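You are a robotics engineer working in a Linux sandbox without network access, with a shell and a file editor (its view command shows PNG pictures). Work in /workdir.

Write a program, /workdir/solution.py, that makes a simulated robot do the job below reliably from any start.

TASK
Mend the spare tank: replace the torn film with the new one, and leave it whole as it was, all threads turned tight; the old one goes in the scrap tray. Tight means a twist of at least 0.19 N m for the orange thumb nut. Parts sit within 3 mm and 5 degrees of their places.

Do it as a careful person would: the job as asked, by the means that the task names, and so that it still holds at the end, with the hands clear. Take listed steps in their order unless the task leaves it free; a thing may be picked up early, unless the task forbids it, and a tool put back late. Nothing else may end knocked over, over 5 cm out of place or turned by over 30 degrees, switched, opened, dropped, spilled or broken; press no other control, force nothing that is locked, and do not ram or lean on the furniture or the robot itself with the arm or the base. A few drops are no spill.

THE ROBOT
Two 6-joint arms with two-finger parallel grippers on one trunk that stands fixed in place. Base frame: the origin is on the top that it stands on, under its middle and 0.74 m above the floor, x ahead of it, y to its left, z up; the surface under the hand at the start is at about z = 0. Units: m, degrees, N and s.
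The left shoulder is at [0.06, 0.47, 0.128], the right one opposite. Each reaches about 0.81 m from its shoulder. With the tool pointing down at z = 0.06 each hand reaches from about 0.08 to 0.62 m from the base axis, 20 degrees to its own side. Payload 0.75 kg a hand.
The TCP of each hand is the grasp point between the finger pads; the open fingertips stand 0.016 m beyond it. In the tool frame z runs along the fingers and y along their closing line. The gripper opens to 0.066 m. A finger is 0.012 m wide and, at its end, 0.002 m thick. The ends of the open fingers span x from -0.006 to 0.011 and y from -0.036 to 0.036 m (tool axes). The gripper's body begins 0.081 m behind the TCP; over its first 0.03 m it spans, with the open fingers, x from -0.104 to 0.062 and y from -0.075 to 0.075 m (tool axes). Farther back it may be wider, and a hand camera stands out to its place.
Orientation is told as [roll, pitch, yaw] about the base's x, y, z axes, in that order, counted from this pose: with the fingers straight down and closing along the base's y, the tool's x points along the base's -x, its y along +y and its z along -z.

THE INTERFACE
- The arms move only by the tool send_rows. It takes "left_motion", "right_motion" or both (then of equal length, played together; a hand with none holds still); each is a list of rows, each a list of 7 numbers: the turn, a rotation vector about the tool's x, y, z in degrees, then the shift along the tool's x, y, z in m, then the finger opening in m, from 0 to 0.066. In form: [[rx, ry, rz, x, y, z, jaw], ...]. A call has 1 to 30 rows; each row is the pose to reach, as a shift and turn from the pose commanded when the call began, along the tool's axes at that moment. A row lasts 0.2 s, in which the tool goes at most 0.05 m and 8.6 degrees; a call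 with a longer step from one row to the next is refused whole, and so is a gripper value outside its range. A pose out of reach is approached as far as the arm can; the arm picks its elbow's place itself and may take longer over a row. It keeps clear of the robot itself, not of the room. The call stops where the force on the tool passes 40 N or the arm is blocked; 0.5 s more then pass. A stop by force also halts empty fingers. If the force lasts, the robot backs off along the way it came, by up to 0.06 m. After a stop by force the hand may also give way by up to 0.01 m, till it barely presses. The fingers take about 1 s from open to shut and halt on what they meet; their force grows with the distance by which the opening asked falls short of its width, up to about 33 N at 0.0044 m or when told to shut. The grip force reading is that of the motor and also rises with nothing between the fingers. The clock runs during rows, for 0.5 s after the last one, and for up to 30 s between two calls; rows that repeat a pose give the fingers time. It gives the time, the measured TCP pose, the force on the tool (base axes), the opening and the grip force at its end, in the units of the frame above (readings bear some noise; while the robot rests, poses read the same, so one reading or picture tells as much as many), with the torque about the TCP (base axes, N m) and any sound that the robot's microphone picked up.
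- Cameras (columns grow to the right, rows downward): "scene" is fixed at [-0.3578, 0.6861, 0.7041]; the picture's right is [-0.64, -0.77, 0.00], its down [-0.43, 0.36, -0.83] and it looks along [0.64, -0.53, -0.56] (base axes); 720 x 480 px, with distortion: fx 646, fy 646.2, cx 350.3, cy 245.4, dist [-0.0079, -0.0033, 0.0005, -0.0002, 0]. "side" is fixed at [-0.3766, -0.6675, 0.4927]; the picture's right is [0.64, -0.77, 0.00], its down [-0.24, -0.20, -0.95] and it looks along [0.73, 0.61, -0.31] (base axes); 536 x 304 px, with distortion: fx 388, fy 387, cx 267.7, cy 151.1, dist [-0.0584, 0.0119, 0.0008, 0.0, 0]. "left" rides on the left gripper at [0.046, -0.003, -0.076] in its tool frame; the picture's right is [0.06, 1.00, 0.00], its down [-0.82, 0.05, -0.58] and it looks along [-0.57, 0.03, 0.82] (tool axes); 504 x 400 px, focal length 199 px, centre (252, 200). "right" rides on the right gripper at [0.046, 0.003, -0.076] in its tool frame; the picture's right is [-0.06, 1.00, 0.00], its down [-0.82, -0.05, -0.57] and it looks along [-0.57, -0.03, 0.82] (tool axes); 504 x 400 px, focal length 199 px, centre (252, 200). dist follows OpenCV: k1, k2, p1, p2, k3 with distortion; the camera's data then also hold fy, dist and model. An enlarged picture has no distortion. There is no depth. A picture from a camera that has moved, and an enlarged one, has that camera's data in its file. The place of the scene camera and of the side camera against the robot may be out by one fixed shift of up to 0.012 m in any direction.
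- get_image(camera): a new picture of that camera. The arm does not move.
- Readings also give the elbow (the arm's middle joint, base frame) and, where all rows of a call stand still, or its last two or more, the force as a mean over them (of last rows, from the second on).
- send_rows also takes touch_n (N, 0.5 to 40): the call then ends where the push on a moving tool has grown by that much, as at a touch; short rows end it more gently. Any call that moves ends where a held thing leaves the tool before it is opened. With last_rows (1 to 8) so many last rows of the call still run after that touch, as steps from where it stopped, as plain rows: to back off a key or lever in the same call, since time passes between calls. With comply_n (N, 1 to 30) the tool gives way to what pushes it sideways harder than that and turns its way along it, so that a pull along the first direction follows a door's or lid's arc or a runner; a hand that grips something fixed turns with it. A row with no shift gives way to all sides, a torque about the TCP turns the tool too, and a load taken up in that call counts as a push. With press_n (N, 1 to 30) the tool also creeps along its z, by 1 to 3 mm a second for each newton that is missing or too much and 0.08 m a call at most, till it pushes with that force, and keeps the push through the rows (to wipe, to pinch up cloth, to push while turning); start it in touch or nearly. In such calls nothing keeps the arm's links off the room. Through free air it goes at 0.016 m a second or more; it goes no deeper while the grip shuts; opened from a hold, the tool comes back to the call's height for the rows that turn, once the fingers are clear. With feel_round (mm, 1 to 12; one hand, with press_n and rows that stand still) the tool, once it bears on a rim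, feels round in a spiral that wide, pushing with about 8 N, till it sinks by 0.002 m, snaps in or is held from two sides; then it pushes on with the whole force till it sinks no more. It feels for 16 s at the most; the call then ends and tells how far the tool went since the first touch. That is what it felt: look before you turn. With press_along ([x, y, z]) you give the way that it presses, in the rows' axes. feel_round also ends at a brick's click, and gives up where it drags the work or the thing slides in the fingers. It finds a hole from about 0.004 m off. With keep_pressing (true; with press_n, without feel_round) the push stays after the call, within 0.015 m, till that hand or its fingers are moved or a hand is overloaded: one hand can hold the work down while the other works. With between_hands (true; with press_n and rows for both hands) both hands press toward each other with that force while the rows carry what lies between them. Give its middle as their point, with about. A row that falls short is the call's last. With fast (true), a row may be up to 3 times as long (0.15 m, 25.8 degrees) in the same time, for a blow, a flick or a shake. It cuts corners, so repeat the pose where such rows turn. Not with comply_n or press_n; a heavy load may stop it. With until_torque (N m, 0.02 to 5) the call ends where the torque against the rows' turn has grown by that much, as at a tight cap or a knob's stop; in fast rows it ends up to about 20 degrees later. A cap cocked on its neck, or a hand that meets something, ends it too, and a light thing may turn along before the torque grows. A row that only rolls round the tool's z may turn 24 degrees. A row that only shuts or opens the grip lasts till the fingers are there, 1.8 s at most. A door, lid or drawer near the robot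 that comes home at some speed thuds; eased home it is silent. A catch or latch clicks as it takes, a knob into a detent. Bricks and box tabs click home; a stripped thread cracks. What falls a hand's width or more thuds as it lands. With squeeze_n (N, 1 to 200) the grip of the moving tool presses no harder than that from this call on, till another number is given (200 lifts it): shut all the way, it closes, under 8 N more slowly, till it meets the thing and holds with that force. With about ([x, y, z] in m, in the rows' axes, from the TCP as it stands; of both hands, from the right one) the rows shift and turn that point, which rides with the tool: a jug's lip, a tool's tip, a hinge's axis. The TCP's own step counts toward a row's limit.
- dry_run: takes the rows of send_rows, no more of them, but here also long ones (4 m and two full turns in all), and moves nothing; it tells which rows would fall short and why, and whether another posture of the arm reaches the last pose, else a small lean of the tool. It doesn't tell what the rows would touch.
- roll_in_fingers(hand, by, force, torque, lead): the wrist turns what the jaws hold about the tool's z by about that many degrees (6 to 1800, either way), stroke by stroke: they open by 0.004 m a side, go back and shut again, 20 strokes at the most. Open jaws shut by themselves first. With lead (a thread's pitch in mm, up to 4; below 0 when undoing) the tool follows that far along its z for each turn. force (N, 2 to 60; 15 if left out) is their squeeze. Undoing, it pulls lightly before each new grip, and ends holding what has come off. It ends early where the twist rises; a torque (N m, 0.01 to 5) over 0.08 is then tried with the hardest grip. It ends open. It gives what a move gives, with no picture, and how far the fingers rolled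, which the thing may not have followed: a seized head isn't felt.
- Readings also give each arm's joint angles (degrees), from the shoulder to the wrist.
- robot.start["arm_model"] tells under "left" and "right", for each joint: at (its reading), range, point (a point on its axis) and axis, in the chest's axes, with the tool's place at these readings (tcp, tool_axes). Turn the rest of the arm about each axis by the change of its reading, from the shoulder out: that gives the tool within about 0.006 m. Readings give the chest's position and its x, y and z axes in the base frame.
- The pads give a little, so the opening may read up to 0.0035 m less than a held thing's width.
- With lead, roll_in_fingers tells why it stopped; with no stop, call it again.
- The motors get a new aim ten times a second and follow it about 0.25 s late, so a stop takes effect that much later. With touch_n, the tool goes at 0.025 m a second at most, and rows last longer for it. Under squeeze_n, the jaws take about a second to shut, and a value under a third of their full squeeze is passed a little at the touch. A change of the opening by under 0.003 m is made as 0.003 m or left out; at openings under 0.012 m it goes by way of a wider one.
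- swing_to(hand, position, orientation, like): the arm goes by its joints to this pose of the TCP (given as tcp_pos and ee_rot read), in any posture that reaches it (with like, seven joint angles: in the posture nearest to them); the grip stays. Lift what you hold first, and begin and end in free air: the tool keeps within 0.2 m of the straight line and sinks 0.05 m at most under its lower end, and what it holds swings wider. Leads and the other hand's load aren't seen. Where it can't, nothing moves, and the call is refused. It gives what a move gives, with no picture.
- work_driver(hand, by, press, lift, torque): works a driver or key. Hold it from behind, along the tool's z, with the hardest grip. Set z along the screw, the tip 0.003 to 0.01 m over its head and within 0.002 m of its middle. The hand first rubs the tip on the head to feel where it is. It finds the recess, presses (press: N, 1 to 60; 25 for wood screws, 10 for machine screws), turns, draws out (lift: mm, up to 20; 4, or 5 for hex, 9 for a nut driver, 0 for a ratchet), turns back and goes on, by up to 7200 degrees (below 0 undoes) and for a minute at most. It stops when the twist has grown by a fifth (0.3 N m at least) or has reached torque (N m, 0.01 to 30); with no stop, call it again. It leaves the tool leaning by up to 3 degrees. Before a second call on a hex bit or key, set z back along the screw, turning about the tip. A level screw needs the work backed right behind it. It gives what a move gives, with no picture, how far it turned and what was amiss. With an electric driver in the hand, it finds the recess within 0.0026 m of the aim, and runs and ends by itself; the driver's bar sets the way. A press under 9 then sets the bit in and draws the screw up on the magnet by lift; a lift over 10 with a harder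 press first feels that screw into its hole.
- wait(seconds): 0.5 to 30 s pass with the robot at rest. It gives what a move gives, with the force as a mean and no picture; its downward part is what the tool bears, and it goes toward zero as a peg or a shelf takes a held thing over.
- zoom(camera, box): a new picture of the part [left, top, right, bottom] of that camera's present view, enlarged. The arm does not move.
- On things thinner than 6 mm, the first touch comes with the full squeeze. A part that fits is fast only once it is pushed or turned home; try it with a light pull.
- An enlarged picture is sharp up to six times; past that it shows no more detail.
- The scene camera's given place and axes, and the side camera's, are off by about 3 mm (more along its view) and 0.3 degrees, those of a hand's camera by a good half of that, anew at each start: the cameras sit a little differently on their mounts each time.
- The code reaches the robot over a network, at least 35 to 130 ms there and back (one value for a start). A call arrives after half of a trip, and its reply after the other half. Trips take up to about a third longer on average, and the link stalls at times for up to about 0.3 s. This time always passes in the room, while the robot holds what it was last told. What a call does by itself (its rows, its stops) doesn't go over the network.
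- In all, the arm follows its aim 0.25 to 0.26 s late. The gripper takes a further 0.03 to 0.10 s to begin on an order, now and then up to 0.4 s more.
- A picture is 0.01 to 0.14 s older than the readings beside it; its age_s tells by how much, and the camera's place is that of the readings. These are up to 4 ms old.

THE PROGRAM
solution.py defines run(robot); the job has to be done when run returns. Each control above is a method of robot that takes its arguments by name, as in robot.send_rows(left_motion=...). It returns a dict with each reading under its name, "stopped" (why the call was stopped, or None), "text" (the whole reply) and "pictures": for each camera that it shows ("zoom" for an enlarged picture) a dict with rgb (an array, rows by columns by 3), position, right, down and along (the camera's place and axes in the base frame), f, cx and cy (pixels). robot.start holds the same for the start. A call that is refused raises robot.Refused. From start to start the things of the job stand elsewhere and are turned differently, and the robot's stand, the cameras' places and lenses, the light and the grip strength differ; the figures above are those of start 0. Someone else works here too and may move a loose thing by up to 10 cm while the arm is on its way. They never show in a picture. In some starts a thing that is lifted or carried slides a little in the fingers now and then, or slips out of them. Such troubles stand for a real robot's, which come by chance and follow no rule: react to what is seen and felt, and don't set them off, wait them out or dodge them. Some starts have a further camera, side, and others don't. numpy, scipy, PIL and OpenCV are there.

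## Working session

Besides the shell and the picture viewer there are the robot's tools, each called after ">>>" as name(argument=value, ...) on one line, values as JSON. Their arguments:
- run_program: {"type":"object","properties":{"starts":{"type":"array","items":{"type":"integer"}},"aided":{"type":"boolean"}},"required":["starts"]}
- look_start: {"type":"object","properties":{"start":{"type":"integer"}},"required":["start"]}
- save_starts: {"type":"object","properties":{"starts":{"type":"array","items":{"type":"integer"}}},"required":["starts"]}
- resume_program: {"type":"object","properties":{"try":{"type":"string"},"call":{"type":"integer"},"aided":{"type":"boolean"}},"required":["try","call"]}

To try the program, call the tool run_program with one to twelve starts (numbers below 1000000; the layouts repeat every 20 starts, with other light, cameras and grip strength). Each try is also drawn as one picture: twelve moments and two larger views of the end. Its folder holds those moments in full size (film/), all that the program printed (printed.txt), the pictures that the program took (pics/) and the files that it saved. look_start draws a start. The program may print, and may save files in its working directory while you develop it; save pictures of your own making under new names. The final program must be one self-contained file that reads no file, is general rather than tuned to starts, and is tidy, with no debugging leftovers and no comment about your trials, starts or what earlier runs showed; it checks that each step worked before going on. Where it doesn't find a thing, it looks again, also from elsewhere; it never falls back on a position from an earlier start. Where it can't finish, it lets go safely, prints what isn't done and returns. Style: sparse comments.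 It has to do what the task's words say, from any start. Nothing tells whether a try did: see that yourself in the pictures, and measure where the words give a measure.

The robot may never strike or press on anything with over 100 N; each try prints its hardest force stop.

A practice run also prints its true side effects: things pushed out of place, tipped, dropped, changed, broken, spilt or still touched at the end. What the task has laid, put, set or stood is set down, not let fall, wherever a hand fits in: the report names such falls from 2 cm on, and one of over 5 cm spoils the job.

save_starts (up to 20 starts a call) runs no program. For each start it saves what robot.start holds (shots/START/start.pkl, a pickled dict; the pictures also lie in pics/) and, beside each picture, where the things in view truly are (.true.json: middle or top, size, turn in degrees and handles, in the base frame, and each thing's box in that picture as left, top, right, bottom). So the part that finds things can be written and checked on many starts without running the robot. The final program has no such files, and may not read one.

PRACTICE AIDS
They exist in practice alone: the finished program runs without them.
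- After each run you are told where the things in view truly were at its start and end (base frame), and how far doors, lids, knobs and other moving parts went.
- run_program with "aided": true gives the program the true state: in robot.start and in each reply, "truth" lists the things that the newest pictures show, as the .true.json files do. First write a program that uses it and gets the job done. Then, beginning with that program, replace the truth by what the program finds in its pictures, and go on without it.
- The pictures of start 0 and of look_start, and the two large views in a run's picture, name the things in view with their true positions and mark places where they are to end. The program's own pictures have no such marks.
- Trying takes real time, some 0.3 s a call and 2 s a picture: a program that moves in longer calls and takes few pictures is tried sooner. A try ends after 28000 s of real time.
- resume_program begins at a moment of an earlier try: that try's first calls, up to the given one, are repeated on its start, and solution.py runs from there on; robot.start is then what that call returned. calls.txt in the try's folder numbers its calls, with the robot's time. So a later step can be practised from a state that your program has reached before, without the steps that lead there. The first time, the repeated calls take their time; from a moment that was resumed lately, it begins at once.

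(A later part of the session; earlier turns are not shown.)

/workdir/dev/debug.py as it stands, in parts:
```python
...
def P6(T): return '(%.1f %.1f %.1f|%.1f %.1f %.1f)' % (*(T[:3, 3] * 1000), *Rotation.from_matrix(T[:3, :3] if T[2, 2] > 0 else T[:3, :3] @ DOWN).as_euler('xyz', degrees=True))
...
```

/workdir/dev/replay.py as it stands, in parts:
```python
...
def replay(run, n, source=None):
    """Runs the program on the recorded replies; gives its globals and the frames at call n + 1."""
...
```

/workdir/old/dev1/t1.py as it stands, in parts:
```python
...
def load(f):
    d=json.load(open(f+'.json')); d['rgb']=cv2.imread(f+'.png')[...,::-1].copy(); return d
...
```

```bash
cd /workdir; cat dev/job.py dev/debug.py
```

```text
# ---------------------------------------------------------------- handling

STUD_TOP, NUT_FREE, NUT_HOME = 0.048, 0.0407, 0.035
CLOSE_UP = (168, 70, 336, 233)


class Hands(Bench):
    def lower(self, arm, goal, slack=0.003):
        """Go down feeling the way; tells whether the tool came within `slack` of the goal's height."""
        for _ in range(3):
            height = arm.T[2, 3]
            stopped = arm.move(goal, step=0.004, touch_n=5)
            self.check(arm, None)
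            if arm.T[2, 3] - goal[2, 3] < (slack if stopped else 0.001) or height - arm.T[2, 3] < 0.0007:
                break
        return arm.T[2, 3] - goal[2, 3] < slack

    def approach(self, arm, part, hold):
        """Bring the open fingers round a thing, looking again on the way."""
        sought = [part] + [p for p in self.tank if part in self.tank and p is not part]
        self.use(arm)
        self.travel(arm, hover(part.T @ hold), GRIPS[part.shape].jaw)
        if part in self.loose:
            part.loosen((8, 8, 0, 0, 0, 3))
        for _ in range(4):
            if not self.sight(arm, *sought):
                raise Astray(f'the {part.name} is not where it was')
            if arm.miss(raised(part.T @ hold, 0.026)) < 0.0015:
                break
            self.check(arm, arm.settle(raised(part.T @ hold, 0.026), 0.001, step=0.015))
        if not self.lower(arm, part.T @ hold):
            raise Astray(f'the fingers do not get round the {part.name}')
        if arm.miss(part.T @ hold) > 0.0012:
            arm.move(part.T @ hold)

    def slide(self, arm, height):
        """Move the held part along the studs to a height; the thick rim jams unless it is levelled on the way."""
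        part = arm.held
        stride = 0.008 if part is self.rim else 0.06
        at = inv(self.plate.T) @ part.T
        line = flat(*at[:2, 3], 0, yaw_of(at)) if part.shape is NUT else flat(0, 0, 0, 180 * round(yaw_of(at) / 180))
        for _ in range(12):
            z = np.clip(height, part.T[2, 3] - stride, part.T[2, 3] + stride)
            arm.move(self.plate.T @ raised(line, z) @ inv(arm.hold), step=0.003, touch_n=8)
            self.check(arm, None)
            self.sight(arm, part, *self.tank)
            if abs(part.T[2, 3] - height) < 0.003:
                return
        raise Failure(f'the {part.name} sticks on the studs')

    def take(self, arm, part):
        arm.grip(0.0)
        if abs(arm.opening - GRIPS[part.shape].width) > 0.003:
            raise Astray(f'the fingers missed the {part.name}')
        arm.held, arm.hold = part, inv(arm.T) @ part.T
        if part in self.tank:
            self.tank.remove(part)
            self.loose.append(part)
            self.slide(arm, STUD_TOP + 0.009)
        else:
            self.check(arm, arm.move(raised(arm.T, 0.02), step=0.004))
            self.sight(arm, part)

    def release(self, arm):
        part, arm.held = arm.held, None
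        arm.grip(GRIPS[part.shape].jaw)
        self.check(arm, arm.move(raised(arm.T, 0.035), step=0.012))

    def easiest(self, part, goals, arms, holds=None):
        """The easiest way to take a thing from where it is to one of the goals: its ease, the arm, the hold and the goal."""
        ways = []
        for arm, hold in product(arms, holds or GRIPS[part.shape].holds):
            here = part.T @ hold
            ease = min(0.04, self.room.ease(arm, [here, hover(here)])) - 0.1 * abs(here[2, 1])
            for goal in goals:
                there = goal @ hold
                liking = 0.02 * arm.spare(there) - 1e-5 * abs(arm.swing(here, there))
                ways.append((min(ease, self.room.ease(arm, [there, hover(there)])) + liking, arm, hold, goal))
        return max(ways, key=lambda way: way[0])

    def bring(self, part, base, goal, put, arms=None):
        """Take a thing to a pose on the base (None for the table), fetching it again whenever it gets away."""
        def goals():
            return [(base.T if base else np.eye(4)) @ goal @ flat(0, 0, 0, yaw) for yaw in SYMMETRY.get(part.shape, [0])]

        for _ in range(6):
            try:
                ease, arm, hold, _ = self.easiest(part, goals(), arms or self.arms)
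                if ease < 0:
                    raise Failure(f'the {part.name} is out of reach')
                if part.shape is NUT and part in self.tank:
                    self.unscrew(arm, part)
                else:
                    self.approach(arm, part, hold)
                self.take(arm, part)
                best = self.easiest(part, goals(), [arm], [inv(arm.hold)])[3]
                return put(arm, base, inv(base.T) @ best if base else best)
            except Astray as trouble:
                print(f'Trying again: {trouble}.')
                self.recover(part)
        raise Failure(f'the {part.name} keeps getting away')

    def recover(self, part):
        for arm in self.arms:
            arm.held = None
            if arm.jaw < 0.02:
                arm.grip(GRIPS[part.shape].jaw)
            self.rise(arm)
        if part in self.tank:
            self.ready.clear()
        else:
            self.find(part)

    def place_for(self, part, arm, shape, taken=()):
        """A bare place on the table near the tank, where the arm can set the part down and fetch it again."""
        taken = [(p.shape, p.T) for p in self.tank + self.loose if p is not part] + [(KEEP_CLEAR, self.stops.T), *taken]
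        near = self.stops.T @ flat(-0.1, arm.sign * 0.2)
        for view in chain([None], self.lookouts(near)):
            if view:
                self.room.add_table(view)
            for margin in (0.035, 0.022):
                points = self.room.places(shape, taken, margin)
                for point in points[np.argsort(np.linalg.norm(points - part.T[:3, 3], axis=1))][:600:3]:
                    goal = pose(point, self.stops.T[:3, :3])
                    there = Part(part.name, part.shape, goal)
                    if norm(point - self.stops.T[:3, 3]) < 0.42 and self.easiest(there, [goal], [arm])[0] > 0.04:
                        return goal
        raise Failure(f'there is no room for the {part.name}')

    def set_down(self, arm, base, goal):
        part = arm.held
        if base:
            self.travel(arm, raised(hover(base.T @ goal @ inv(arm.hold)), 0.02) @ flat(0.05, 0))
            base.loosen((8, 8, 0, 0, 0, 3))
            if not self.sight(arm, base, least=0.65):
                self.find(base)
            goal = flat(*base.T[:2, 3], 0, yaw_of(base.T)) @ goal
        self.travel(arm, hover(goal @ inv(arm.hold)))
        self.sight(arm, part)
        self.check(arm, arm.settle(raised(goal @ inv(arm.hold), 0.012), 0.002, step=0.015))
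        if not self.lower(arm, raised(goal @ inv(arm.hold), -0.003), 0.008):
            raise Failure(f'something is in the way of the {part.name}')
        self.release(arm)
        part.set(goal, LYING)
        if not self.sight(arm, part):
            raise Astray(f'the {part.name} is not where it was set down')

    def slip_on(self, arm, plate, goal):
        """Bring the held part's holes over their studs and let it down to the goal, a pose on the plate."""
        part = arm.held
        holes, within, box = (np.zeros((1, 3)), 0.0004, CLOSE_UP) if part.shape is NUT else (STUDS, 0.0007, None)

        def tool(z):
            return self.plate.T @ raised(goal, z - goal[2, 3]) @ inv(arm.hold)

        def offsets():
            self.sight(arm, part, *self.tank, box=box)
            L('OFFSET', (apply(part.T, holes) - apply(self.plate.T @ goal, holes)).ravel().round(4) * 1000)
            return apply(part.T, holes) - apply(self.plate.T @ goal, holes)

        def is_on():
            self.lower(arm, tool(NUT_FREE - 0.001))
            return offsets()[:, 2].max() + goal[2, 3] < STUD_TOP - 0.004

        for radius in (0.0008, 0.0012, 0.0018, 0.0025):
            self.travel(arm, tool(STUD_TOP + 0.02) @ flat(-0.03, 0))
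            self.check(arm, arm.settle(tool(STUD_TOP + 0.012) @ flat(-0.025, 0), 0.002))
            for other in self.tank[1:]:
                other.loosen((0.5, 0.5, 0, 0, 0, 0.3))
            self.sight(arm, part, *self.tank)
            offsets()
            for _ in range(5):
                self.check(arm, arm.settle(tool(STUD_TOP + 0.005), 0.0004, step=0.012))
                if np.abs(offsets()[:, :2]).max() < within:
                    break
            if is_on():
                break
            angles = np.linspace(0, 4 * np.pi, 24)
            radii = radius * np.sin(angles / 4) ** 2
            pressed = tool(STUD_TOP - 0.004)
            arm.follow([flat(r * np.cos(a), r * np.sin(a)) @ pressed for r, a in zip(radii, angles)], free=False)
            if is_on():
                break
        else:
            raise Failure(f'the {part.name} does not go over the studs')
        if part.shape is not NUT:
            self.slide(arm, goal[2, 3] + 0.001)
            self.lower(arm, tool(goal[2, 3] - 0.001))
        self.release(arm)
        part.set(self.plate.T @ goal, (0.7, 0.7, 2, 1, 1, 0.4))
        seen = self.sight(arm, part, *self.tank)
        heights = apply(part.T, holes)[:, 2] - goal[2, 3]
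        L('SEATED', seen, heights * 1000)
        if not seen or np.abs(heights).max() > 0.003:
            raise Astray(f'the {part.name} is not seated')
        self.loose.remove(part)
        self.tank.append(part)
        part.set(flat(*part.T[:2, 3], goal[2, 3], yaw_of(part.T)), SEATED)

    def strokes(self, arm, nut):
        """The lowest yaw and the width of the widest clear turn of the hand on a nut."""
        yaws = arm.heading(nut.T) + np.arange(-160, 161, 5)
        gaps = self.room.clearance(arm, [down(*nut.T[:2, 3], 0.054, yaw) for yaw in yaws])
        for least in (0.012, 0.008, 0.005, 0.002):
            clear = np.flatnonzero(gaps > least)
            run = max(np.split(clear, np.flatnonzero(np.diff(clear) > 1) + 1), key=len)
            width = min(240, 5 * (len(run) - 1))
            if width >= 80:
                return yaws[run].mean() - width / 2, width
        raise Failure('there is no room to turn a nut')

    def gauge(self, arm, nut):
        """The height of a nut on its stud."""
        nut.loosen((0.3, 0.3, 2, 0, 0, 0))
        if not self.sight(arm, nut, box=CLOSE_UP):
            raise Astray('the nut is not on its stud')
        L('NUT height', nut.T[2, 3])
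        return nut.T[2, 3]

    def unscrew(self, arm, nut):
        """Turn a nut until its thread is free; it stays on its stud."""
        low, width = self.strokes(arm, nut)
        nut.T = flat(*nut.T[:3, 3])
        hold = down(0, 0, 0.019, low)
        self.approach(arm, nut, hold)
        for _ in range(4):
            turns = 1000 * (NUT_FREE - nut.T[2, 3]) + 1.0
            for _ in range(int(np.ceil(turns * 360 / (width - 12)))):
                self.check(arm, arm.spin(nut.T @ hold, [(width, 0.0), (-width, 0.034)]))
                nut.T[2, 3] = min(NUT_FREE, nut.T[2, 3] + (width - 12) / 360e3)
            if self.gauge(arm, nut) > NUT_FREE - 0.0007:
                return
        raise Failure('a nut does not come loose')

    def tighten(self, arm, start):
        """Turn a snug nut on in small steps; tells whether it bore a twist well above what counts as tight."""
        self.check(arm, arm.spin(start, [(-2, 0.0)]))
        twists = []
        for _ in range(17):
            self.check(arm, arm.send([(flat(0, 0, 0, 4), 0.0)] * 2))
            twists.append(arm.torque)
            if len(twists) > 1 and np.mean(twists[-2:]) > 0.32:
                break
        L('TWISTS', twists)
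        arm.grip(0.034)
        return np.convolve(twists, (0.5, 0.5)).max() > 0.27

    def screw_down(self, arm, nut):
        low, width = self.strokes(arm, nut)
        nut.T = flat(*nut.T[:3, 3])
        hold = down(0, 0, 0.019, low + width)

        def go_back():
            by = -arm.swing(nut.T @ hold, arm.T)
            self.check(arm, arm.spin(nut.T @ flat(0, 0, 0, -by) @ hold, [(by, 0.034)]))
            return by

        self.approach(arm, nut, hold)
        for stroke in range(int(14 * 360 / width)):
            pace = 9 if nut.T[2, 3] < NUT_HOME + 0.0004 + width / 360e3 else 23.5
            snug = arm.spin(nut.T @ hold, [(-width, 0.0)], pace, until_torque=0.13)
            nut.T[2, 3] = max(NUT_HOME, nut.T[2, 3] - max(0, go_back() - 12) / 360e3)
            if snug or stroke % 4 == 3:
                self.gauge(arm, nut)
            if snug and nut.T[2, 3] < NUT_HOME + 0.0015:
                if self.tighten(arm, nut.T @ hold):
                    return self.rise(arm)
                go_back()
        raise Failure('a nut does not get tight')


# ---------------------------------------------------------------- the job


class Job(Hands):
    def steps(self):
        return [('finding the parts', self.prepare),
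                ('taking the nuts off', self.nuts_off),
                ('taking the rim off', lambda: self.bring(self.rim, None, self.aside, self.set_down)),
                ('taking the gasket off', lambda: self.bring(self.gasket, self.rim, flat(0, 0, 0.02), self.set_down)),
                ('putting the torn film in the scrap tray', self.scrap_film),
                ('laying the new film', lambda: self.bring(self.new, self.plate, flat(0, 0, 0.008), self.slip_on)),
                ('putting the gasket back', lambda: self.bring(self.gasket, self.plate, flat(0, 0, 0.012), self.slip_on)),
                ('putting the rim back', lambda: self.bring(self.rim, self.plate, flat(0, 0, 0.015), self.slip_on)),
                ('tightening the nuts', self.nuts_on),
                ('clearing the hands', self.clear)]

    def prepare(self):
        self.survey()
        self.find(self.new)
        self.aside = self.place_for(self.rim, self.arms[0], GASKET)

    def nuts_off(self):
        for nut in sorted(self.nuts, key=lambda nut: self.nearest(nut.T).sign):
            arm = self.nearest(nut.T)
            self.bring(nut, None, self.place_for(nut, arm, NUT, [(GASKET, self.aside)]), self.set_down, [arm])

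    def scrap_film(self):
        self.find(self.tray)
        self.bring(self.old, self.tray, flat(0, 0, 0.004), self.set_down)

    def nuts_on(self):
        for nut, (x, y, _) in sorted(zip(self.nuts, STUDS), key=lambda pair: -pair[1][1]):
            arm = self.nearest(self.plate.T @ flat(x, y))
            self.bring(nut, self.plate, flat(x, y, NUT_FREE), self.slip_on, [arm])
            self.screw_down(arm, nut)

    def clear(self):
        for arm in self.arms:
            self.park(arm)


def run(robot):
    job = Job(robot)
    for name, step in job.steps():
        L('STEP', name)
        step()


# ======== development hooks ========
import re, pickle, os, time, traceback, inspect
np.set_printoptions(precision=4, suppress=True, linewidth=170)
_LOG = []
_state = dict(n=0, fits=0, t=0, truth={})
def L(*a):
    with open('log.txt', 'a') as f: print(re.sub(r' +', ' ', ' '.join(map(str, ('[%d %.0fs]' % (_state['n'], _state['t']), *a)))).replace('[ ', '[').replace(', ', ' '), file=f)
def P6(T): return '(%.1f %.1f %.1f|%.1f %.1f %.1f)' % (*(T[:3, 3] * 1000), *Rotation.from_matrix(T[:3, :3] if T[2, 2] > 0 else T[:3, :3] @ DOWN).as_euler('xyz', degrees=True))
def draw(view, bodies, s=1.5, edges=None):
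    im = cv2.resize(np.clip(view.rgb * 1.2, 0, 255).astype(np.uint8)[..., ::-1], None, fx=s, fy=s, interpolation=cv2.INTER_CUBIC)
    cs, _ = cv2.findContours(cv2.resize(view.hidden, None, fx=s, fy=s, interpolation=cv2.INTER_NEAREST), cv2.RETR_LIST, cv2.CHAIN_APPROX_NONE)
    cv2.drawContours(im, cs, -1, (255, 255, 0), 1)
    if not bodies: return im
    P, N, a, b, o = (edges or outline)(view, bodies)
    if len(P) == 0: return im
    px = view.project(P); tol = max(1, .4e-3 * view.f / np.median(view.depth(P))); seen, q = find_edges(view, P, N, a, b, round(2 * tol))
    for p, e, qq in zip(px, seen, q):
        cv2.circle(im, tuple(((p + .5) * s * 16 - 8).astype(int)), 16, (0, 255, 0) if qq > .25 and norm(p - e) < tol else (255, 0, 255), -1, cv2.LINE_AA, 4)
    return im
_Fit = Fit
_FITS = []
_view_init = View.__init__
def _vi(self, picture): _view_init(self, picture); self.call = _state['n']
View.__init__ = _vi
class Fit(_Fit):
    def __init__(self, views, parts, *a, **kw):
        _Fit.__init__(self, views, parts, *a, **kw)
        if 'edges' not in kw and getattr(views[0], 'call', None):
            v = views[0]; names = {id(s): n for n, s in globals().items() if isinstance(s, Shape)}
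            _FITS.append(dict(call=v.call, eye=v.eye, axes=v.axes, hidden=cv2.imencode('.png', v.hidden)[1], parts=[(p.name, names[id(p.shape)], p.T.copy(), p.cov.copy(), h) for p, h in zip(self.parts, self.held)], arm=self.arm and (self.arm.T, self.arm.cov), reaches=a[0], first={self.movers.index(k): M for k, M in (a[2] if len(a) > 2 else {}).items()}, x=self.x, matched=self.matched, expected=self.expected, who=inspect.stack(0)[1].function))
        _state['fits'] += 1
        who = '<'.join(f.function for f in inspect.stack(0)[1:3])
        name = 'f%04d_%03d' % (_state['n'], _state['fits'])
        L('fit', name, who, ' '.join('%s %d/%d' % (p.name[:4], m, e) + (' ' + P6(self.motion(i) @ p.T) if e and (np.abs(self.x[i]).max() > .25 or self.held[i]) else '') for i, (p, m, e) in enumerate(zip(self.parts, self.matched, self.expected)) if e), 'arm', self.x[-1].round(2) if self.arm else '')
        if DRAW:
            ims = [draw(v, [(p.shape, self.apparent(i) @ p.T) for i, p in enumerate(self.parts)], edges=kw.get('edges')) for v in views]
            h = max(i.shape[0] for i in ims)
            cv2.imwrite(name + '.jpg', np.hstack([cv2.copyMakeBorder(i, 0, h - i.shape[0], 0, 0, cv2.BORDER_CONSTANT) for i in ims]), [cv2.IMWRITE_JPEG_QUALITY, 85])
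DRAW = False
def _enc(o):
    out = {k: v for k, v in o.items() if k != 'pictures'}
    out['pictures'] = {c: dict(p, rgb=cv2.imencode('.png', p['rgb'])[1]) for c, p in o.get('pictures', {}).items()}
    return out
def _dec(o):
    return dict(o, pictures={c: dict(p, rgb=cv2.imdecode(p['rgb'], 1)) for c, p in o['pictures'].items()})
def _truth(o):
    new = {}
    for t in o.get('truth') or []: new.setdefault(t['name'], []).append(t)
    for n, ts in new.items():
        text = ' '.join('(%.0f %.0f %.0f y%.0f t%.0f)' % (*(np.array(t['centre']) * 1000), t['yaw'], t['tilt']) for t in ts if 'centre' in t)
        if text != _state['truth'].get(n, (0, 0))[1]: L('   TRUTH', n, text)
        _state['truth'][n] = ts, text
class _Spy:
    def __init__(self, robot):
        self._r = robot; self.start = robot.start; self.Refused = robot.Refused; self._old = []
        if RESUME:
            old, start = pickle.load(open('/workdir/runs/%s/log.pkl' % RESUME[0], 'rb'))
            self._old = old[:RESUME[1]]; self.start = _dec(start)
            if len(RESUME) > 2:
                _LOG.extend(self._old); _state['n'] = len(self._old)
                self.start = dict(self.start, **{k: v for k, v in robot.start.items() if k.startswith(('left', 'right', 'truth'))})
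    def __getattr__(self, name):
        def call(**kw):
            global DRAW
            _state['n'] += 1
            DRAW = _state['n'] >= len(self._old) or DRAW_ALL
            if _state['n'] <= len(self._old):
                oname, okw, o = self._old[_state['n'] - 1]
                assert oname == name and ('left_motion' in kw) == ('left_motion' in okw), ('replay diverged', _state['n'], name, oname)
                o = _dec(o); kw = okw
            else:
                try: o = getattr(self._r, name)(**kw)
                except self._r.Refused as e:
                    L('REFUSED', name, str(e)[:300], kw); raise
            _state['t'] = o.get('time_s', _state['t'])
            _LOG.append((name, kw, _enc(o)))
            if name not in ('get_image', 'zoom'):
                side = kw.get('hand') or ('left' if 'left_motion' in kw else 'right')
                extra = [l for l in o['text'].split('\n') if not l.startswith(('left', 'right', 'chest', 'time_s'))]
                opts = {k: v for k, v in kw.items() if not k.endswith('_motion') and k != 'hand'}
                if side + '_tcp_pos' in o:
                    L(name[:4], side[0], len(kw.get(side + '_motion', [])), opts or '', (np.array(o[side + '_tcp_pos']) * 1000).round(1), o[side + '_ee_rot'], 'F', o[side + '_ft_force'], 'Tz', o[side + '_wrist_torque'][2], 'op %.1f' % (o[side + '_opening'] * 1000), o[side + '_grip_force'], (o["stopped"] or "")[8:17].replace("in ", "STOP "), " | ".join(e[:200] for e in extra if not e.startswith("stopped")), (o["stopped"] or "").split(": ")[-1][:0 if "as was asked" in (o["stopped"] or "") else 90], '<'.join([f.function for f in inspect.stack(0)[2:7] if f.function not in ('follow', 'move')][:2]))
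                else: L(name, o['text'][:300])
            _truth(o)
            return o
        return call
def truth(name): return _state['truth'][name][0]
_run = run
def run(robot):
    spy = _Spy(robot)
    _truth(spy.start)
    t0 = time.time()
    try: _run(spy)
    except Exception:
        L(traceback.format_exc()); print(traceback.format_exc().strip().split('\n')[-1][:200])
    finally:
        L('real time %.0f, cpu %.0f' % (time.time() - t0, time.process_time()))
        pickle.dump((_LOG, _enc(spy.start)), open('log.pkl', 'wb')); pickle.dump(_FITS, open('fits.pkl', 'wb'))
DRAW_ALL = False
```

```bash
cd /workdir; cat dev/tools.py dev/replay.py dev/t10.py dev/refit.py dev/fm.py dev/lg.sh; ls runs; ls runs/016_start59 | head -20
```

```text
import json,sys,os,glob,pickle
sys.path.insert(0,'/workdir/dev')
for _f in('vision','parts','hand'): exec(open('/workdir/dev/%s.py'%_f).read())
from mont import mont
np.set_printoptions(precision=3,suppress=True,linewidth=170)
def P6(T): return '(%.1f %.1f %.1f | %.2f %.2f %.2f)' % (*(T[:3, 3] * 1000), *Rotation.from_matrix(T[:3, :3] if T[2, 2] > 0 else T[:3, :3] @ DOWN).as_euler('xyz', degrees=True))
def draw(view,parts,s=2,edges=outline):
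    im=cv2.resize(np.clip(view.rgb*1.2,0,255).astype(np.uint8)[...,::-1],None,fx=s,fy=s,interpolation=cv2.INTER_CUBIC)
    cs,_=cv2.findContours(cv2.resize(view.hidden,None,fx=s,fy=s,interpolation=cv2.INTER_NEAREST),cv2.RETR_LIST,cv2.CHAIN_APPROX_NONE)
    cv2.drawContours(im,cs,-1,(255,255,0),1)
    if not parts: return im
    P,N,a,b,o=edges(view,[(p.shape,p.T) for p in parts])
    if len(P)==0: return im
    px=view.project(P); tol=max(1,.4e-3*view.f/np.median(view.depth(P))); seen,q=find_edges(view,P,N,a,b,round(2*tol))
    for p,e,qq in zip(px,seen,q):
        cv2.circle(im,tuple(((p+.5)*s*16-8).astype(int)),20,(0,255,0) if qq>.25 and norm(p-e)<tol else (255,0,255),-1,cv2.LINE_AA,4)
    return im
MOUNT={'right':pose([.046,.003,-.076],Rotation.from_matrix(np.array([[-.0595,.9982,0],[-.8165,-.0487,-.575],[-.574,-.034,.818]]).T).as_matrix()),
'left':pose([.046,-.003,-.076],Rotation.from_matrix(np.array([[.0595,.9982,0],[-.8165,.0487,-.575],[-.574,.034,.818]]).T).as_matrix())}
def tcp(o,side): return pose(o[side+'_tcp_pos'],turn(*o[side+'_ee_rot'])@DOWN)
def hview(pic,T,mount,opening=None):
    v=View(pic); C=T@mount; v.eye=C[:3,3]; v.axes=C[:3,:3].T
    if opening is not None: hide_fingers(v,T,opening)
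    return v
class Cam:
    held=None
    def __init__(s,T,doubt): s.T=T; s.cov=np.diag(np.square(doubt,dtype=float))
    def correct(s,M): s.T=M@s.T
def truths(i):
    T={}
    for f in glob.glob(f'/workdir/shots/{i}/pics/*.true.json'):
        d=json.load(open(f)); d=d if isinstance(d,list) else d.get('things',d)
        for t in d: T.setdefault(t['name'],t)
    return T
class Run:
    def __init__(s,name): s.log,s.start=pickle.load(open('/workdir/runs/%s/log.pkl'%name,'rb'))
    def view(s,n):
        name,kw,o=s.log[n-1]; p=list(o['pictures'].values())[0]; p=dict(p,rgb=cv2.imdecode(p['rgb'],1)); side=kw['camera']
        if side not in('left','right'): return View(p),None
        r=[e[2] for e in s.log[:n] if side+'_tcp_pos' in e[2]][-1]; T=tcp(r,side)
        return hview(p,T,MOUNT[side],r[side+'_opening']),T
def allviews():
    """(label, truths, {name: View})"""
    for i in range(20):
        s=pickle.load(open(f'/workdir/shots/{i}/start.pkl','rb'))
        yield i,truths(i),{c:View(p) for c,p in s['pictures'].items() if c in('scene','side')}
    for d in sorted(glob.glob('/workdir/runs/009_start*')):
        i=int(d.split('start')[1]); R=Run(d.split('/')[-1])
        V={c:View(dict(p,rgb=cv2.imdecode(p['rgb'],1))) for c,p in R.start['pictures'].items() if c in('scene','side')}
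        for n,(name,kw,o) in enumerate(R.log):
            if name=='get_image': V[kw['camera']+str(n+1)]=R.view(n+1)[0]
        yield i,truths(i%20),V
STUDS=np.array([[sx*.0485,sy*.0755,0] for sx,sy in CORNERS])
import sys, os, pickle
def replay(run, n, source=None):
    """Runs the program on the recorded replies; gives its globals and the frames at call n + 1."""
    os.makedirs('/tmp/replay', exist_ok=True); os.chdir('/tmp/replay')
    if os.path.exists('log.txt'): os.remove('log.txt')
    g = {'__name__': 'sol'}; exec(compile(open(source or '/workdir/runs/%s/solution.py' % run).read(), 'sol', 'exec'), g); g['RESUME'] = (run, n)
    frames = {}
    class End(BaseException): pass
    class Fake:
        start = {}; Refused = KeyError
        def __getattr__(self, name):
            def call(**kw):
                f = sys._getframe()
                while f: frames.setdefault(f.f_code.co_name, dict(f.f_locals)); f = f.f_back
                raise End()
            return call
    try: g['run'](Fake())
    except End: pass
    return g, frames
import sys; sys.path.insert(0,'/workdir/dev')
from replay import *
import numpy as np
g,F=replay('016_start59',393)
arm=F['follow']['self']; P6=g['P6']
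print('T',P6(arm.T),'cmd',P6(arm.command),'q',arm.q,'sag',arm.sag, 'range',arm.chain.range.tolist())
q=arm.q
for T in F['follow']['path']:
    q=arm.joints(T,q); print(P6(T),q.round(1),P6(arm.aim(q)),round(arm.spare(T),3))
exec(open('/workdir/dev/tools.py').read())
def records(run):
    R = Run(run)
    for r in pickle.load(open('/workdir/runs/%s/fits.pkl' % run, 'rb')):
        if r['who'] == 'sight': yield R, r
def true_of(R, call, name):
    for _, _, o in R.log[:call][::-1]:
        ts = [t for t in o.get('truth') or [] if name in t['name']]
        if ts: return ts
def rebuild(R, r):
    o = R.log[r['call'] - 1][2]; p = list(o['pictures'].values())[0]
    v = View(dict(p, rgb=cv2.imdecode(p['rgb'], 1))); v.eye, v.axes, v.hidden = r['eye'], r['axes'], cv2.imdecode(r['hidden'], 0)
    arm = Cam(r['arm'][0], [1] * 6); arm.cov = r['arm'][1]; parts = []
    for name, shape, T, cov, held in r['parts']:
        p = Part(name, globals()[shape], T); p.cov = cov; parts.append(p)
        if held: arm.held = p
    return v, parts, arm
def refit(R, r):
    v, parts, arm = rebuild(R, r); first = {}
    for k in r['first']:
        mover = (parts + [arm])[k]; sought = [mover] if mover is not arm else [p for p in parts if p is not arm.held]
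        d = np.sqrt(np.diag(arm.cov + sought[0].cov)); span = min(0.045, 2.5 * np.hypot(d[:2].max() / 1000, np.radians(d[3:5].max()) * norm(v.eye - sought[0].T[:3, 3])))
        first = {mover: search(v, parts, sought, span, max(0.002, span / 12), np.arange(-3, 4) * min(3.0, d[5]))}
    return Fit([v], parts, r['reaches'], arm, first), v, parts, arm
def show(fit, v, s=1.5):
    return draw(v, [Part('', p.shape, fit.apparent(i) @ p.T) for i, p in enumerate(fit.parts)], s)
if __name__ == '__main__':
    ims = []
    for run in ['015_start40', '015_start46', '015_start53', '015_start59']:
        for R, r in records(run):
            names = [p[0] for p in r['parts']]
            if 'rim' not in names: continue
            i = names.index('rim')
            if r['expected'][i] < 170 or names.count('nut') > 2: continue
            fit, v, parts, arm = refit(R, r)
            t = true_of(R, r['call'], 'rim')[0]; off = parts[0].T[:3, 3] - np.r_[truths(int(run.split('start')[1]) % 20)['steel bottom plate']['centre'][:2], 0]
            T = fit.motion(i) @ parts[i].T
            print(run[-2:], r['call'], 'H' if r['parts'][i][4] else ' ', '%d/%d -> %d/%d' % (r['matched'][i], r['expected'][i], fit.matched[i], fit.expected[i]), 'err', ((apply(T, (0, 0, .01)) - off - t['centre']) * 1000).round(1), 'tilt %.1f' % tilt_of(T), t['tilt'])
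            if r['parts'][i][4] or parts[i].T[2, 3] < 0.01: ims.append(show(fit, v, 1))
    ims = ims[:12]; ims += [ims[0] * 0] * (12 - len(ims))
    cv2.imwrite('/tmp/a.jpg', np.vstack([np.hstack(ims[k:k + 4]) for k in (0, 4, 8)]))
import sys,glob,cv2,numpy as np
# fm.py run:fit ... -> /tmp/a.jpg
ims=[]
for a in sys.argv[1:]:
    if ':' in a: run,a=a.split(':')
    f=glob.glob('/workdir/runs/%s*/f*_%03d.jpg'%(run,int(a)))[0]; im=cv2.imread(f); k=min(600/im.shape[1],476/im.shape[0])
    im=cv2.resize(im,None,fx=k,fy=k,interpolation=cv2.INTER_AREA); im=cv2.copyMakeBorder(im,0,476-im.shape[0],0,600-im.shape[1],0)
    cv2.putText(im,run[-2:]+':'+a,(5,468),0,.7,(0,255,255),2); ims.append(im)
n=min(3,len(ims)); ims+=[ims[0]*0]*(-len(ims)%n)
cv2.imwrite('/tmp/a.jpg',np.vstack([np.hstack(ims[k:k+n]) for k in range(0,len(ims),n)]))
#!/bin/bash
# lg.sh run from to [width]
awk -F'[][ ]' -v a=$2 -v b=$3 '/^\[/ && $2>=a && $2<=b' /workdir/runs/$1*/log.txt | sed -e "s/{'touch_n': \([0-9]*\)}/t\1/; s/{'until_torque': \([0-9.]*\)}/u\1/; s/orange thumb //; s/fit f[0-9]*_/f/; s/-0\.0\([ |)]\)/0\1/g; s/ 0\.0\([ |)]\)/ 0\1/g" | cut -c1-${4:-230}
002_start0
003_start0
004_start0
005_start0
005_start1
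006_start0
007_start0
008_start0
009_start20
009_start21
009_start22
009_start23
009_start24
009_start25
009_start26
009_start27
009_start28
009_start29
010_start40
010_start46
011_start46
012_start40
012_start46
012_start53
012_start59
013_start46
014_start46
015_start40
015_start46
015_start53
015_start59
016_start40
016_start46
016_start53
016_start59
calls.txt
f0003_001.jpg
f0006_002.jpg
f0010_003.jpg
f0012_004.jpg
f0012_005.jpg
f0012_006.jpg
f0012_007.jpg
f0012_008.jpg
f0012_009.jpg
f0012_010.jpg
f0012_011.jpg
f0016_012.jpg
f0016_013.jpg
f0016_014.jpg
f0016_015.jpg
f0016_016.jpg
f0018_017.jpg
f0018_018.jpg
f0018_019.jpg
```

```bash
cd /workdir; dev/lg.sh 016_start59 380 400 260; tail -30 runs/016_start59/log.txt | cut -c1-250
```

```text
[380 720s] send l 4 [274.7 15.9 89.9] [-2.5 -0.1 -87.4] F [0.4 -0.4 -2.3] Tz 0.01 op 27.8 0.1 rise<travel
[381 723s] send l 11 [218. 274. 94.5] [-1.3 -0.8 -87.5] F [0.8 -1.7 0.0] Tz 0.05 op 31.0 0 travel<approach
[382 723s] f165 sight<approach stop 73/79 plat 46/68 new 26/35 gask 108/133 (339.1 7.5 12.0|0.0 0 0) rim 514/653 (267.7 247.9 0.7|0.1 -0.7 -0.3) arm [-0.84 -3.11 0.67 -0.8 0.25 0.17]
[383 725s] send l 6 [218.6 280.2 43.2] [-2.4 0.1 -87.2] F [-0.2 0.1 0.9] Tz 0.06 op 31.0 0.1 settle<approach
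[384 726s] send l 3 [218.4 279.1 47.2] [-1.9 -0.5 -87.5] F [0.1 1.0 -0.8] Tz 0.01 op 31.0 0.2 settle<approach
[385 728s] send l 3 [218.5 279.6 44.5] [-2.3 -0.1 -87.3] F [-1.6 0.9 1.0] Tz -0.02 op 31.0 0.1 settle<approach
[386 729s] send l 3 [218.5 279.5 46.5] [-2.1 -0.3 -87.3] F [0.6 0.1 -2.1] Tz -0.01 op 31.0 0 settle<approach
[387 729s] f166 sight<approach stop 62/76 plat 53/65 new 27/34 gask 102/123 rim 386/600 (267.3 248.5 0.9|0.1 -0.7 -0.2) arm [0.7 0.25 -0.08 0.13 -0.18 0.49]
[388 732s] send l 9 t5 [219.6 280. 17.9] [-2.1 -0.1 -86.6] F [0.8 0 2.3] Tz -0.02 op 31.0 0.2 lower<approach
[389 733s] send l 3 [219.4 278.9 22.7] [-1.9 -0.5 -86.8] F [0.0 0 -0.7] Tz 0 op 31.0 0 approach<bring
[390 735s] send l 2 [219.4 278.9 23.1] [-1.9 -0.4 -87.1] F [-0.4 0.9 0.0] Tz 0.02 op 14.6 32.6 grip<take
[391 737s] send l 8 [216.6 281. 41.1] [-2.3 -0.2 -87.2] F [-0.1 -0.3 -5.6] Tz -0.04 op 14.6 32.9 take<bring
[391 737s] TRUTH black tank rim (266 253 28 y-91 t0)
[392 737s] f167 sight<take stop 32/35 plat 57/63 gask 32/34 rim 302/445 (264.7 251.4 18.8|0.5 -0.4 -0.1) arm [0.34 -0.34 0.02 0.03 -0.1 0.02]
[393 739s] send l 6 [214.6 281.1 92.2] [-2.8 0.1 -87.5] F [-0.7 -0.3 -5.8] Tz 0.02 op 14.6 32.8 rise<travel
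[393 739s] TRUTH black tank rim (265 254 78 y-90 t1)
[394 741s] send l 12 [304.9 -61.4 66.8] [-2.9 0.2 -86.7] F [-1.0 1.8 -3.0] Tz -0.02 op 14.6 32.8 travel<slip_on
[394 741s] TRUTH new film (340 11 18 y-90 t0)
[394 741s] TRUTH black tank rim (351 -90 56 y-88 t0)
[394 741s] TRUTH steel bottom plate (340 10 24 y-90 t0)
[395 741s] REFUSED send_rows row 1 steps farther than a row can; nothing moved {'left_motion': [[-0.9413866834021032 -1.496261991171141 -0.49592697869361607 0.5769770018711083 -0.023902421834936183 -0.0422474763030819 0.0] [-1.085064707515009 -1.68301643992105
[395 741s] Traceback (most recent call last):
[395 741s] real time 813 cpu 42
 step()
 ~~~~^^
 File "solution.py" line 1339 in <lambda>
 ('putting the rim back' lambda: self.bring(self.rim self.plate flat(0 0 0.015) self.slip_on)),
 ~~~~~~~~~~^^^^^^^^^^^^^^^^^^^^^^^^^^^^^^^^^^^^^^^^^^^^^^^^^^^^^^^
 File "solution.py" line 1152 in bring
 return put(arm base inv(base.T) @ best if base else best)
 File "solution.py" line 1222 in slip_on
 self.check(arm arm.settle(tool(STUD_TOP + 0.012) @ flat(-0.025 0) 0.002))
 ~~~~~~~~~~^^^^^^^^^^^^^^^^^^^^^^^^^^^^^^^^^^^^^^^^^^^^^^^^^
 File "solution.py" line 700 in settle
 stopped = self.move(goal jaw step)
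 File "solution.py" line 691 in move
 return self.follow(self.between(self.T goal step) jaw **options)
 ~~~~~~~~~~~^^^^^^^^^^^^^^^^^^^^^^^^^^^^^^^^^^^^^^^^^^^^^^^^^^
 File "solution.py" line 683 in follow
 stopped = self.send(rows **options)
 File "solution.py" line 663 in send
 reply = self.robot.send_rows(**{self.side + '_motion': numbers} **options)
 File "solution.py" line 1446 in call
 try: o = getattr(self._r name)(**kw)
 ~~~~~~~~~~~~~~~~~~~~~~^^^^^^
 ~~~~~~~~~~~~^^
Refused: row 1 steps farther than a row can; nothing moved

[395 741s] real time 813 cpu 42
```

View /workdir/start0/pics/000_scene.png

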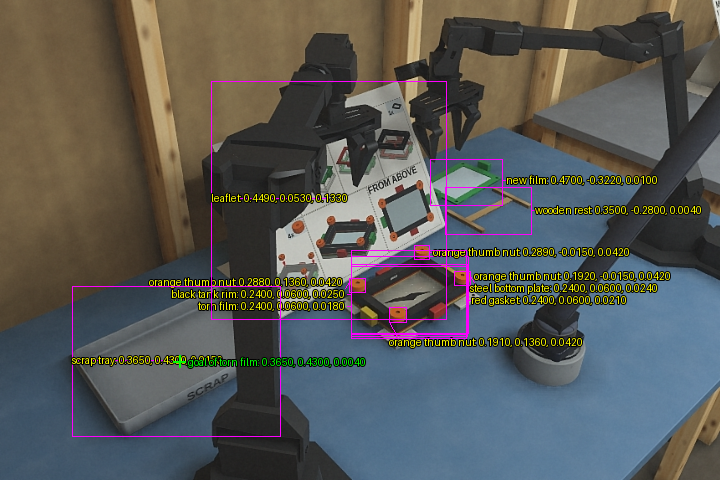

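```bash
cd /workdir; cat > dev/t11.py <<'E'
import sys; sys.path.insert(0,'/workdir/dev')
from replay import *
import numpy as np
g,F=replay('016_start59',393)
arm=F['follow']['self']; P6=g['P6']
print('T',P6(arm.T),'cmd',P6(arm.command),'q',arm.q,'sag',arm.sag)
log,start=pickle.load(open('/workdir/runs/016_start59/log.pkl','rb'))
name,kw,o=log[393]
for r in kw['left_motion']:
    T=arm.command@g['pose'](r[3:6],g['rotmat'](r[:3])); print(np.round(r,4),P6(T))
print(o['text'])
print(log[392][2]['text'])
print(F['travel']['way'] and [P6(T) for T in F['travel']['way']])
E
python3 dev/t11.py
```

```text
T (213.5 276.5 93.3|-0.2 0.5 -90.9) cmd (223.3 279.0 108.9|-0.8 -1.8 -86.3) q [ 48.9763 -13.8405 132.0574   2.3415  63.659  -39.64  ] sag [-1.0318  0.4446  0.4216 -0.1475 -0.9166  0.2185]
[ 1.2247  0.9686 -0.0449 -0.0414  0.0061  0.0212  0.    ] (234.7 218.4 84.1|-2.1 -0.9 -86.3)
[ 1.2293  0.854  -0.0857 -0.0821  0.0138  0.0224  0.    ] (248.4 159.9 83.8|-2.1 -1.0 -86.2)
[ 1.1958  0.6906 -0.1268 -0.1231  0.0218  0.0236  0.    ] (262.2 101.1 83.7|-2.0 -1.1 -86.2)
[ 1.1608  0.5263 -0.1679 -0.164   0.0297  0.0246  0.    ] (276.1 42.4 83.8|-2.0 -1.3 -86.1)
[ 1.1245  0.3612 -0.2091 -0.2049  0.0377  0.0255  0.    ] (290.0 -16.2 83.9|-2.0 -1.5 -86.1)
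[ 1.0874  0.1954 -0.2505 -0.2457  0.0456  0.0263  0.    ] (303.9 -74.8 84.3|-1.9 -1.6 -86.0)
[ 1.0499  0.0291 -0.2922 -0.2865  0.0536  0.027   0.    ] (317.8 -133.4 84.7|-1.9 -1.8 -86.0)
[ 1.0122 -0.1374 -0.3342 -0.3272  0.0615  0.0276  0.    ] (331.6 -191.8 85.2|-1.8 -2.0 -85.9)
[ 0.9748 -0.3036 -0.3767 -0.3679  0.0694  0.028   0.    ] (345.5 -250.2 85.9|-1.8 -2.1 -85.9)
[ 0.9546 -0.3946 -0.4004 -0.3902  0.0738  0.0283  0.    ] (353.1 -282.2 86.3|-1.8 -2.2 -85.9)
[ 0.9455 -0.4358 -0.4112 -0.4003  0.0758  0.0284  0.    ] (356.5 -296.7 86.5|-1.8 -2.3 -85.9)
[ 0.9419 -0.4522 -0.4156 -0.4044  0.0766  0.0284  0.    ] (357.9 -302.5 86.6|-1.8 -2.3 -85.9)
time_s: 741.4
left_tcp_pos: [0.3049, -0.0614, 0.0668]
left_ee_rot: [-2.9, 0.2, -86.7]
left_ft_force: [-1.0, 1.8, -3.0]
left_wrist_torque: [0.06, 0.14, -0.02]
left_opening: 0.0146
left_grip_force: 32.8
left_joint angles: [64.4, 63.5, 0.0, 15.4, 2.6, 102.4, -21.9]
left_elbow: [0.1881, 0.2039, 0.2089]
left hand out of reach, approached as far as the arm can: row 9 (row 9: the arm is stretched; short by 0.023 m and 0.0 degrees)
right_tcp_pos: [0.1983, -0.3525, 0.23]
right_ee_rot: [1.5, 1.4, 2.5]
right_ft_force: [0.6, -0.2, 0.9]
right_wrist_torque: [-0.01, -0.02, -0.01]
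right_opening: 0.0278
right_grip_force: 0.1
right_joint angles: [38.2, -33.8, 0.0, 120.1, 2.0, 93.9, 35.8]
right_elbow: [-0.032, -0.5421, 0.4108]
left joints allow a turn about the tool's z of: [150.0, -190.0]
chest position: [-0.0, 0.0001, 0.128]
chest axes: [[1.0, 0.0, 0.0], [0.0, 1.0, 0.0], [0.0, 0.0, 1.0]]
time_s: 738.7
left_tcp_pos: [0.2146, 0.2811, 0.0922]
left_ee_rot: [-2.8, 0.1, -87.5]
left_ft_force: [-0.7, -0.3, -5.8]
left_wrist_torque: [0.09, 0.18, 0.02]
left_opening: 0.0146
left_grip_force: 32.8
left_joint angles: [48.9, -13.8, 0.0, 132.0, 2.4, 63.7, -39.7]
left_elbow: [0.0509, 0.4802, 0.4339]
right_tcp_pos: [0.1983, -0.3525, 0.23]
right_ee_rot: [1.5, 1.4, 2.5]
right_ft_force: [0.2, 0.0, -0.3]
right_wrist_torque: [-0.01, 0.01, -0.04]
right_opening: 0.0278
right_grip_force: 0.1
right_joint angles: [38.2, -33.8, 0.0, 120.1, 2.0, 93.9, 35.8]
right_elbow: [-0.032, -0.5421, 0.4108]
left joints allow a turn about the tool's z of: [130.0, -210.0]
chest position: [-0.0, 0.0001, 0.128]
chest axes: [[1.0, 0.0, 0.0], [0.0, 1.0, 0.0], [0.0, 0.0, 1.0]]
['(291.7 2.8 91.7|0.0 -0.3 -90.5)']
```

```bash
cd /workdir; cat > dev/t11.py <<'E'
import sys; sys.path.insert(0,'/workdir/dev')
from replay import *
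import numpy as np
for run,n in (('016_start59',393),('016_start53',len(pickle.load(open('/workdir/runs/016_start53/log.pkl','rb'))[0])-1)):
    g,F=replay(run,n)
    arm=F['follow']['self']; print(run,n,np.linalg.svd(arm.command[:3,:3])[1], np.linalg.svd(arm.bias)[1]-1, np.linalg.svd(arm.hold[:3,:3])[1]-1)
E
python3 dev/t11.py; for s in 40 46 53 59; do grep -n "STEP putting the torn" runs/016_start$s/log.txt; grep "tray" runs/016_start$s/log.txt | cut -c1-150 | head -14; done
```

```text
016_start59 393 [1.4518 1.2346 1.1767] [0. 0. 0.] [0. 0. 0.]
353:[210 490s] STEP putting the torn film in the scrap tray
[0 0s] TRUTH scrap tray (365 430 15 y-90 t0)
[210 490s] STEP putting the torn film in the scrap tray
[214 490s] fit f0214_081 candidates<find tray 1/192 (382.0 495.4 -0.1|0.0 0.0 -89.8) arm 
[214 490s] fit f0214_082 candidates<find tray 18/192 (437.5 -316.7 0.2|0.4 0.3 59.9) arm 
[214 490s] fit f0214_083 candidates<find tray 0/186 arm 
[214 490s] fit f0214_084 candidates<find tray 6/192 (396.0 490.8 0.5|0.2 -0.1 71.7) arm 
[214 490s] fit f0214_085 candidates<find tray 13/183 (371.2 370.3 1.2|-0.1 -0.1 -90.0) arm 
[214 490s] fit f0214_086 candidates<find tray 64/139 (94.3 -487.8 -0.1|0.1 -0.0 16.7) arm 
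[214 490s] fit f0214_087 candidates<find tray 24/192 (57.6 -419.1 -0.8|-0.2 -0.1 24.2) arm 
[214 490s] fit f0214_088 candidates<find tray 5/72 (30.6 -86.8 -0.3|-0.1 -0.0 -12.2) arm 
[214 490s] fit f0214_089 candidates<find tray 4/125 (23.3 -264.0 0.3|-0.1 -0.1 17.6) arm 
[214 490s] fit f0214_090 candidates<find tray 3/119 (414.9 -293.5 0.1|0.0 0.0 71.4) arm 
[214 490s] fit f0214_091 candidates<find tray 0/63 arm 
[214 490s] fit f0214_092 candidates<find tray 31/69 (46.0 -433.9 -1.0|0.3 -0.4 47.3) arm 
372:[222 517s] STEP putting the torn film in the scrap tray
[0 0s] TRUTH scrap tray (265 430 15 y-90 t0)
[222 517s] STEP putting the torn film in the scrap tray
[226 517s] fit f0226_064 candidates<find tray 43/192 (78.3 52.6 0.6|-0.1 -0.4 -89.7) arm 
[226 517s] fit f0226_065 candidates<find tray 1/192 (291.0 472.0 0.2|0.0 0.0 -0.1) arm 
[226 517s] fit f0226_066 candidates<find tray 17/192 (-9.8 496.0 0.0|-0.0 -0.0 -90.3) arm 
[226 517s] fit f0226_067 candidates<find tray 5/192 (253.2 493.8 -0.2|0.1 -0.0 -90.8) arm 
[226 517s] fit f0226_068 candidates<find tray 58/192 (-12.5 -510.9 1.7|1.0 0.9 86.4) arm 
[226 517s] fit f0226_069 candidates<find tray 8/192 (42.8 -139.1 -1.0|-0.4 0.1 0.3) arm 
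[226 517s] fit f0226_070 candidates<find tray 10/50 (78.2 -481.9 1.8|0.7 -0.3 5.7) arm 
[226 517s] fit f0226_071 candidates<find tray 0/47 arm 
[226 517s] fit f0226_072 candidates<find tray 14/107 (9.7 -186.0 1.5|-0.1 0.1 66.1) arm 
[226 517s] fit f0226_073 candidates<find tray 10/67 (376.9 -159.8 1.5|-0.3 -0.1 1.0) arm 
[226 517s] fit f0226_074 candidates<find tray 9/71 (53.6 -444.5 0.0|0.0 -0.0 48.2) arm 
[226 517s] fit f0226_075 candidates<find tray 4/86 (396.1 -519.3 0.5|0.1 -0.1 17.6) arm 
392:[219 523s] STEP putting the torn film in the scrap tray
[0 0s] TRUTH scrap tray (415 480 15 y-90 t0)
[219 523s] STEP putting the torn film in the scrap tray
[223 523s] fit f0223_081 candidates<find tray 54/171 (443.0 487.3 1.3|-1.2 0.3 -0.6) arm 
[223 523s] fit f0223_082 candidates<find tray 7/192 (296.9 115.1 0.8|0.1 0.2 -7.0) arm 
[223 523s] fit f0223_083 candidates<find tray 5/186 (427.5 -235.4 0.3|-0.0 -0.0 -6.3) arm 
[223 523s] fit f0223_084 candidates<find tray 42/137 (304.5 143.0 4.4|-0.4 0.1 -0.4) arm 
[223 523s] fit f0223_085 candidates<find tray 47/191 (456.1 -230.8 1.5|-0.6 1.1 86.9) arm 
[223 523s] fit f0223_086 candidates<find tray 16/193 (50.9 63.5 1.1|-0.4 -0.1 -46.7) arm 
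[223 523s] fit f0223_087 candidates<find tray 55/67 (245.6 -611.7 4.5|-0.3 1.1 -91.6) arm 
[223 523s] fit f0223_088 candidates<find tray 33/33 (350.0 -607.6 5.0|-0.1 1.3 -90.0) arm 
[223 523s] fit f0223_089 candidates<find tray 1/36 (294.4 102.4 0.2|0.1 0.0 12.2) arm 
[223 523s] fit f0223_090 candidates<find tray 2/144 (414.1 -223.3 0.1|0.0 0.0 77.9) arm 
[223 523s] fit f0223_091 candidates<find tray 42/47 (209.9 -670.8 0.5|0.3 0.1 -91.6) arm 
[223 523s] fit f0223_092 candidates<find tray 2/77 (69.3 -432.3 0.0|-0.0 -0.0 23.5) arm 
435:[233 519s] STEP putting the torn film in the scrap tray
[0 0s] TRUTH scrap tray (465 380 15 y-90 t0)
[233 519s] STEP putting the torn film in the scrap tray
[237 519s] fit f0237_087 candidates<find tray 11/192 (341.8 9.5 1.0|0.2 0.1 -0.7) arm 
[237 519s] fit f0237_088 candidates<find tray 21/172 (496.9 377.0 1.8|0.2 0.1 -0.3) arm 
[237 519s] fit f0237_089 candidates<find tray 9/164 (280.6 -453.7 0.3|0.1 0.0 -42.8) arm 
[237 519s] fit f0237_090 candidates<find tray 5/192 (481.7 464.3 -0.1|0.0 -0.0 54.1) arm 
[237 519s] fit f0237_091 candidates<find tray 39/193 (86.0 -493.4 -1.2|0.6 -0.2 20.3) arm 
[237 519s] fit f0237_092 candidates<find tray 27/185 (350.7 -2.1 1.1|-0.2 0.4 6.2) arm 
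[237 519s] fit f0237_093 candidates<find tray 4/103 arm 
[237 519s] fit f0237_094 candidates<find tray 16/59 (72.3 -497.7 2.1|0.8 0.0 -29.9) arm 
[237 519s] fit f0237_095 candidates<find tray 0/65 arm 
[237 519s] fit f0237_096 candidates<find tray 0/135 arm 
[237 519s] fit f0237_097 candidates<find tray 0/91 arm 
[237 519s] fit f0237_098 candidates<find tray 5/79 (71.8 -449.0 0.0|-0.0 -0.0 23.9) arm Traceback (most recent call last):
  File "/workdir/dev/t11.py", line 6, in <module>
    arm=F['follow']['self']; print(run,n,np.linalg.svd(arm.command[:3,:3])[1], np.linalg.svd(arm.bias)[1]-1, np.linalg.svd(arm.hold[:3,:3])[1]-1)
        ~^^^^^^^^^^
KeyError: 'follow'
```

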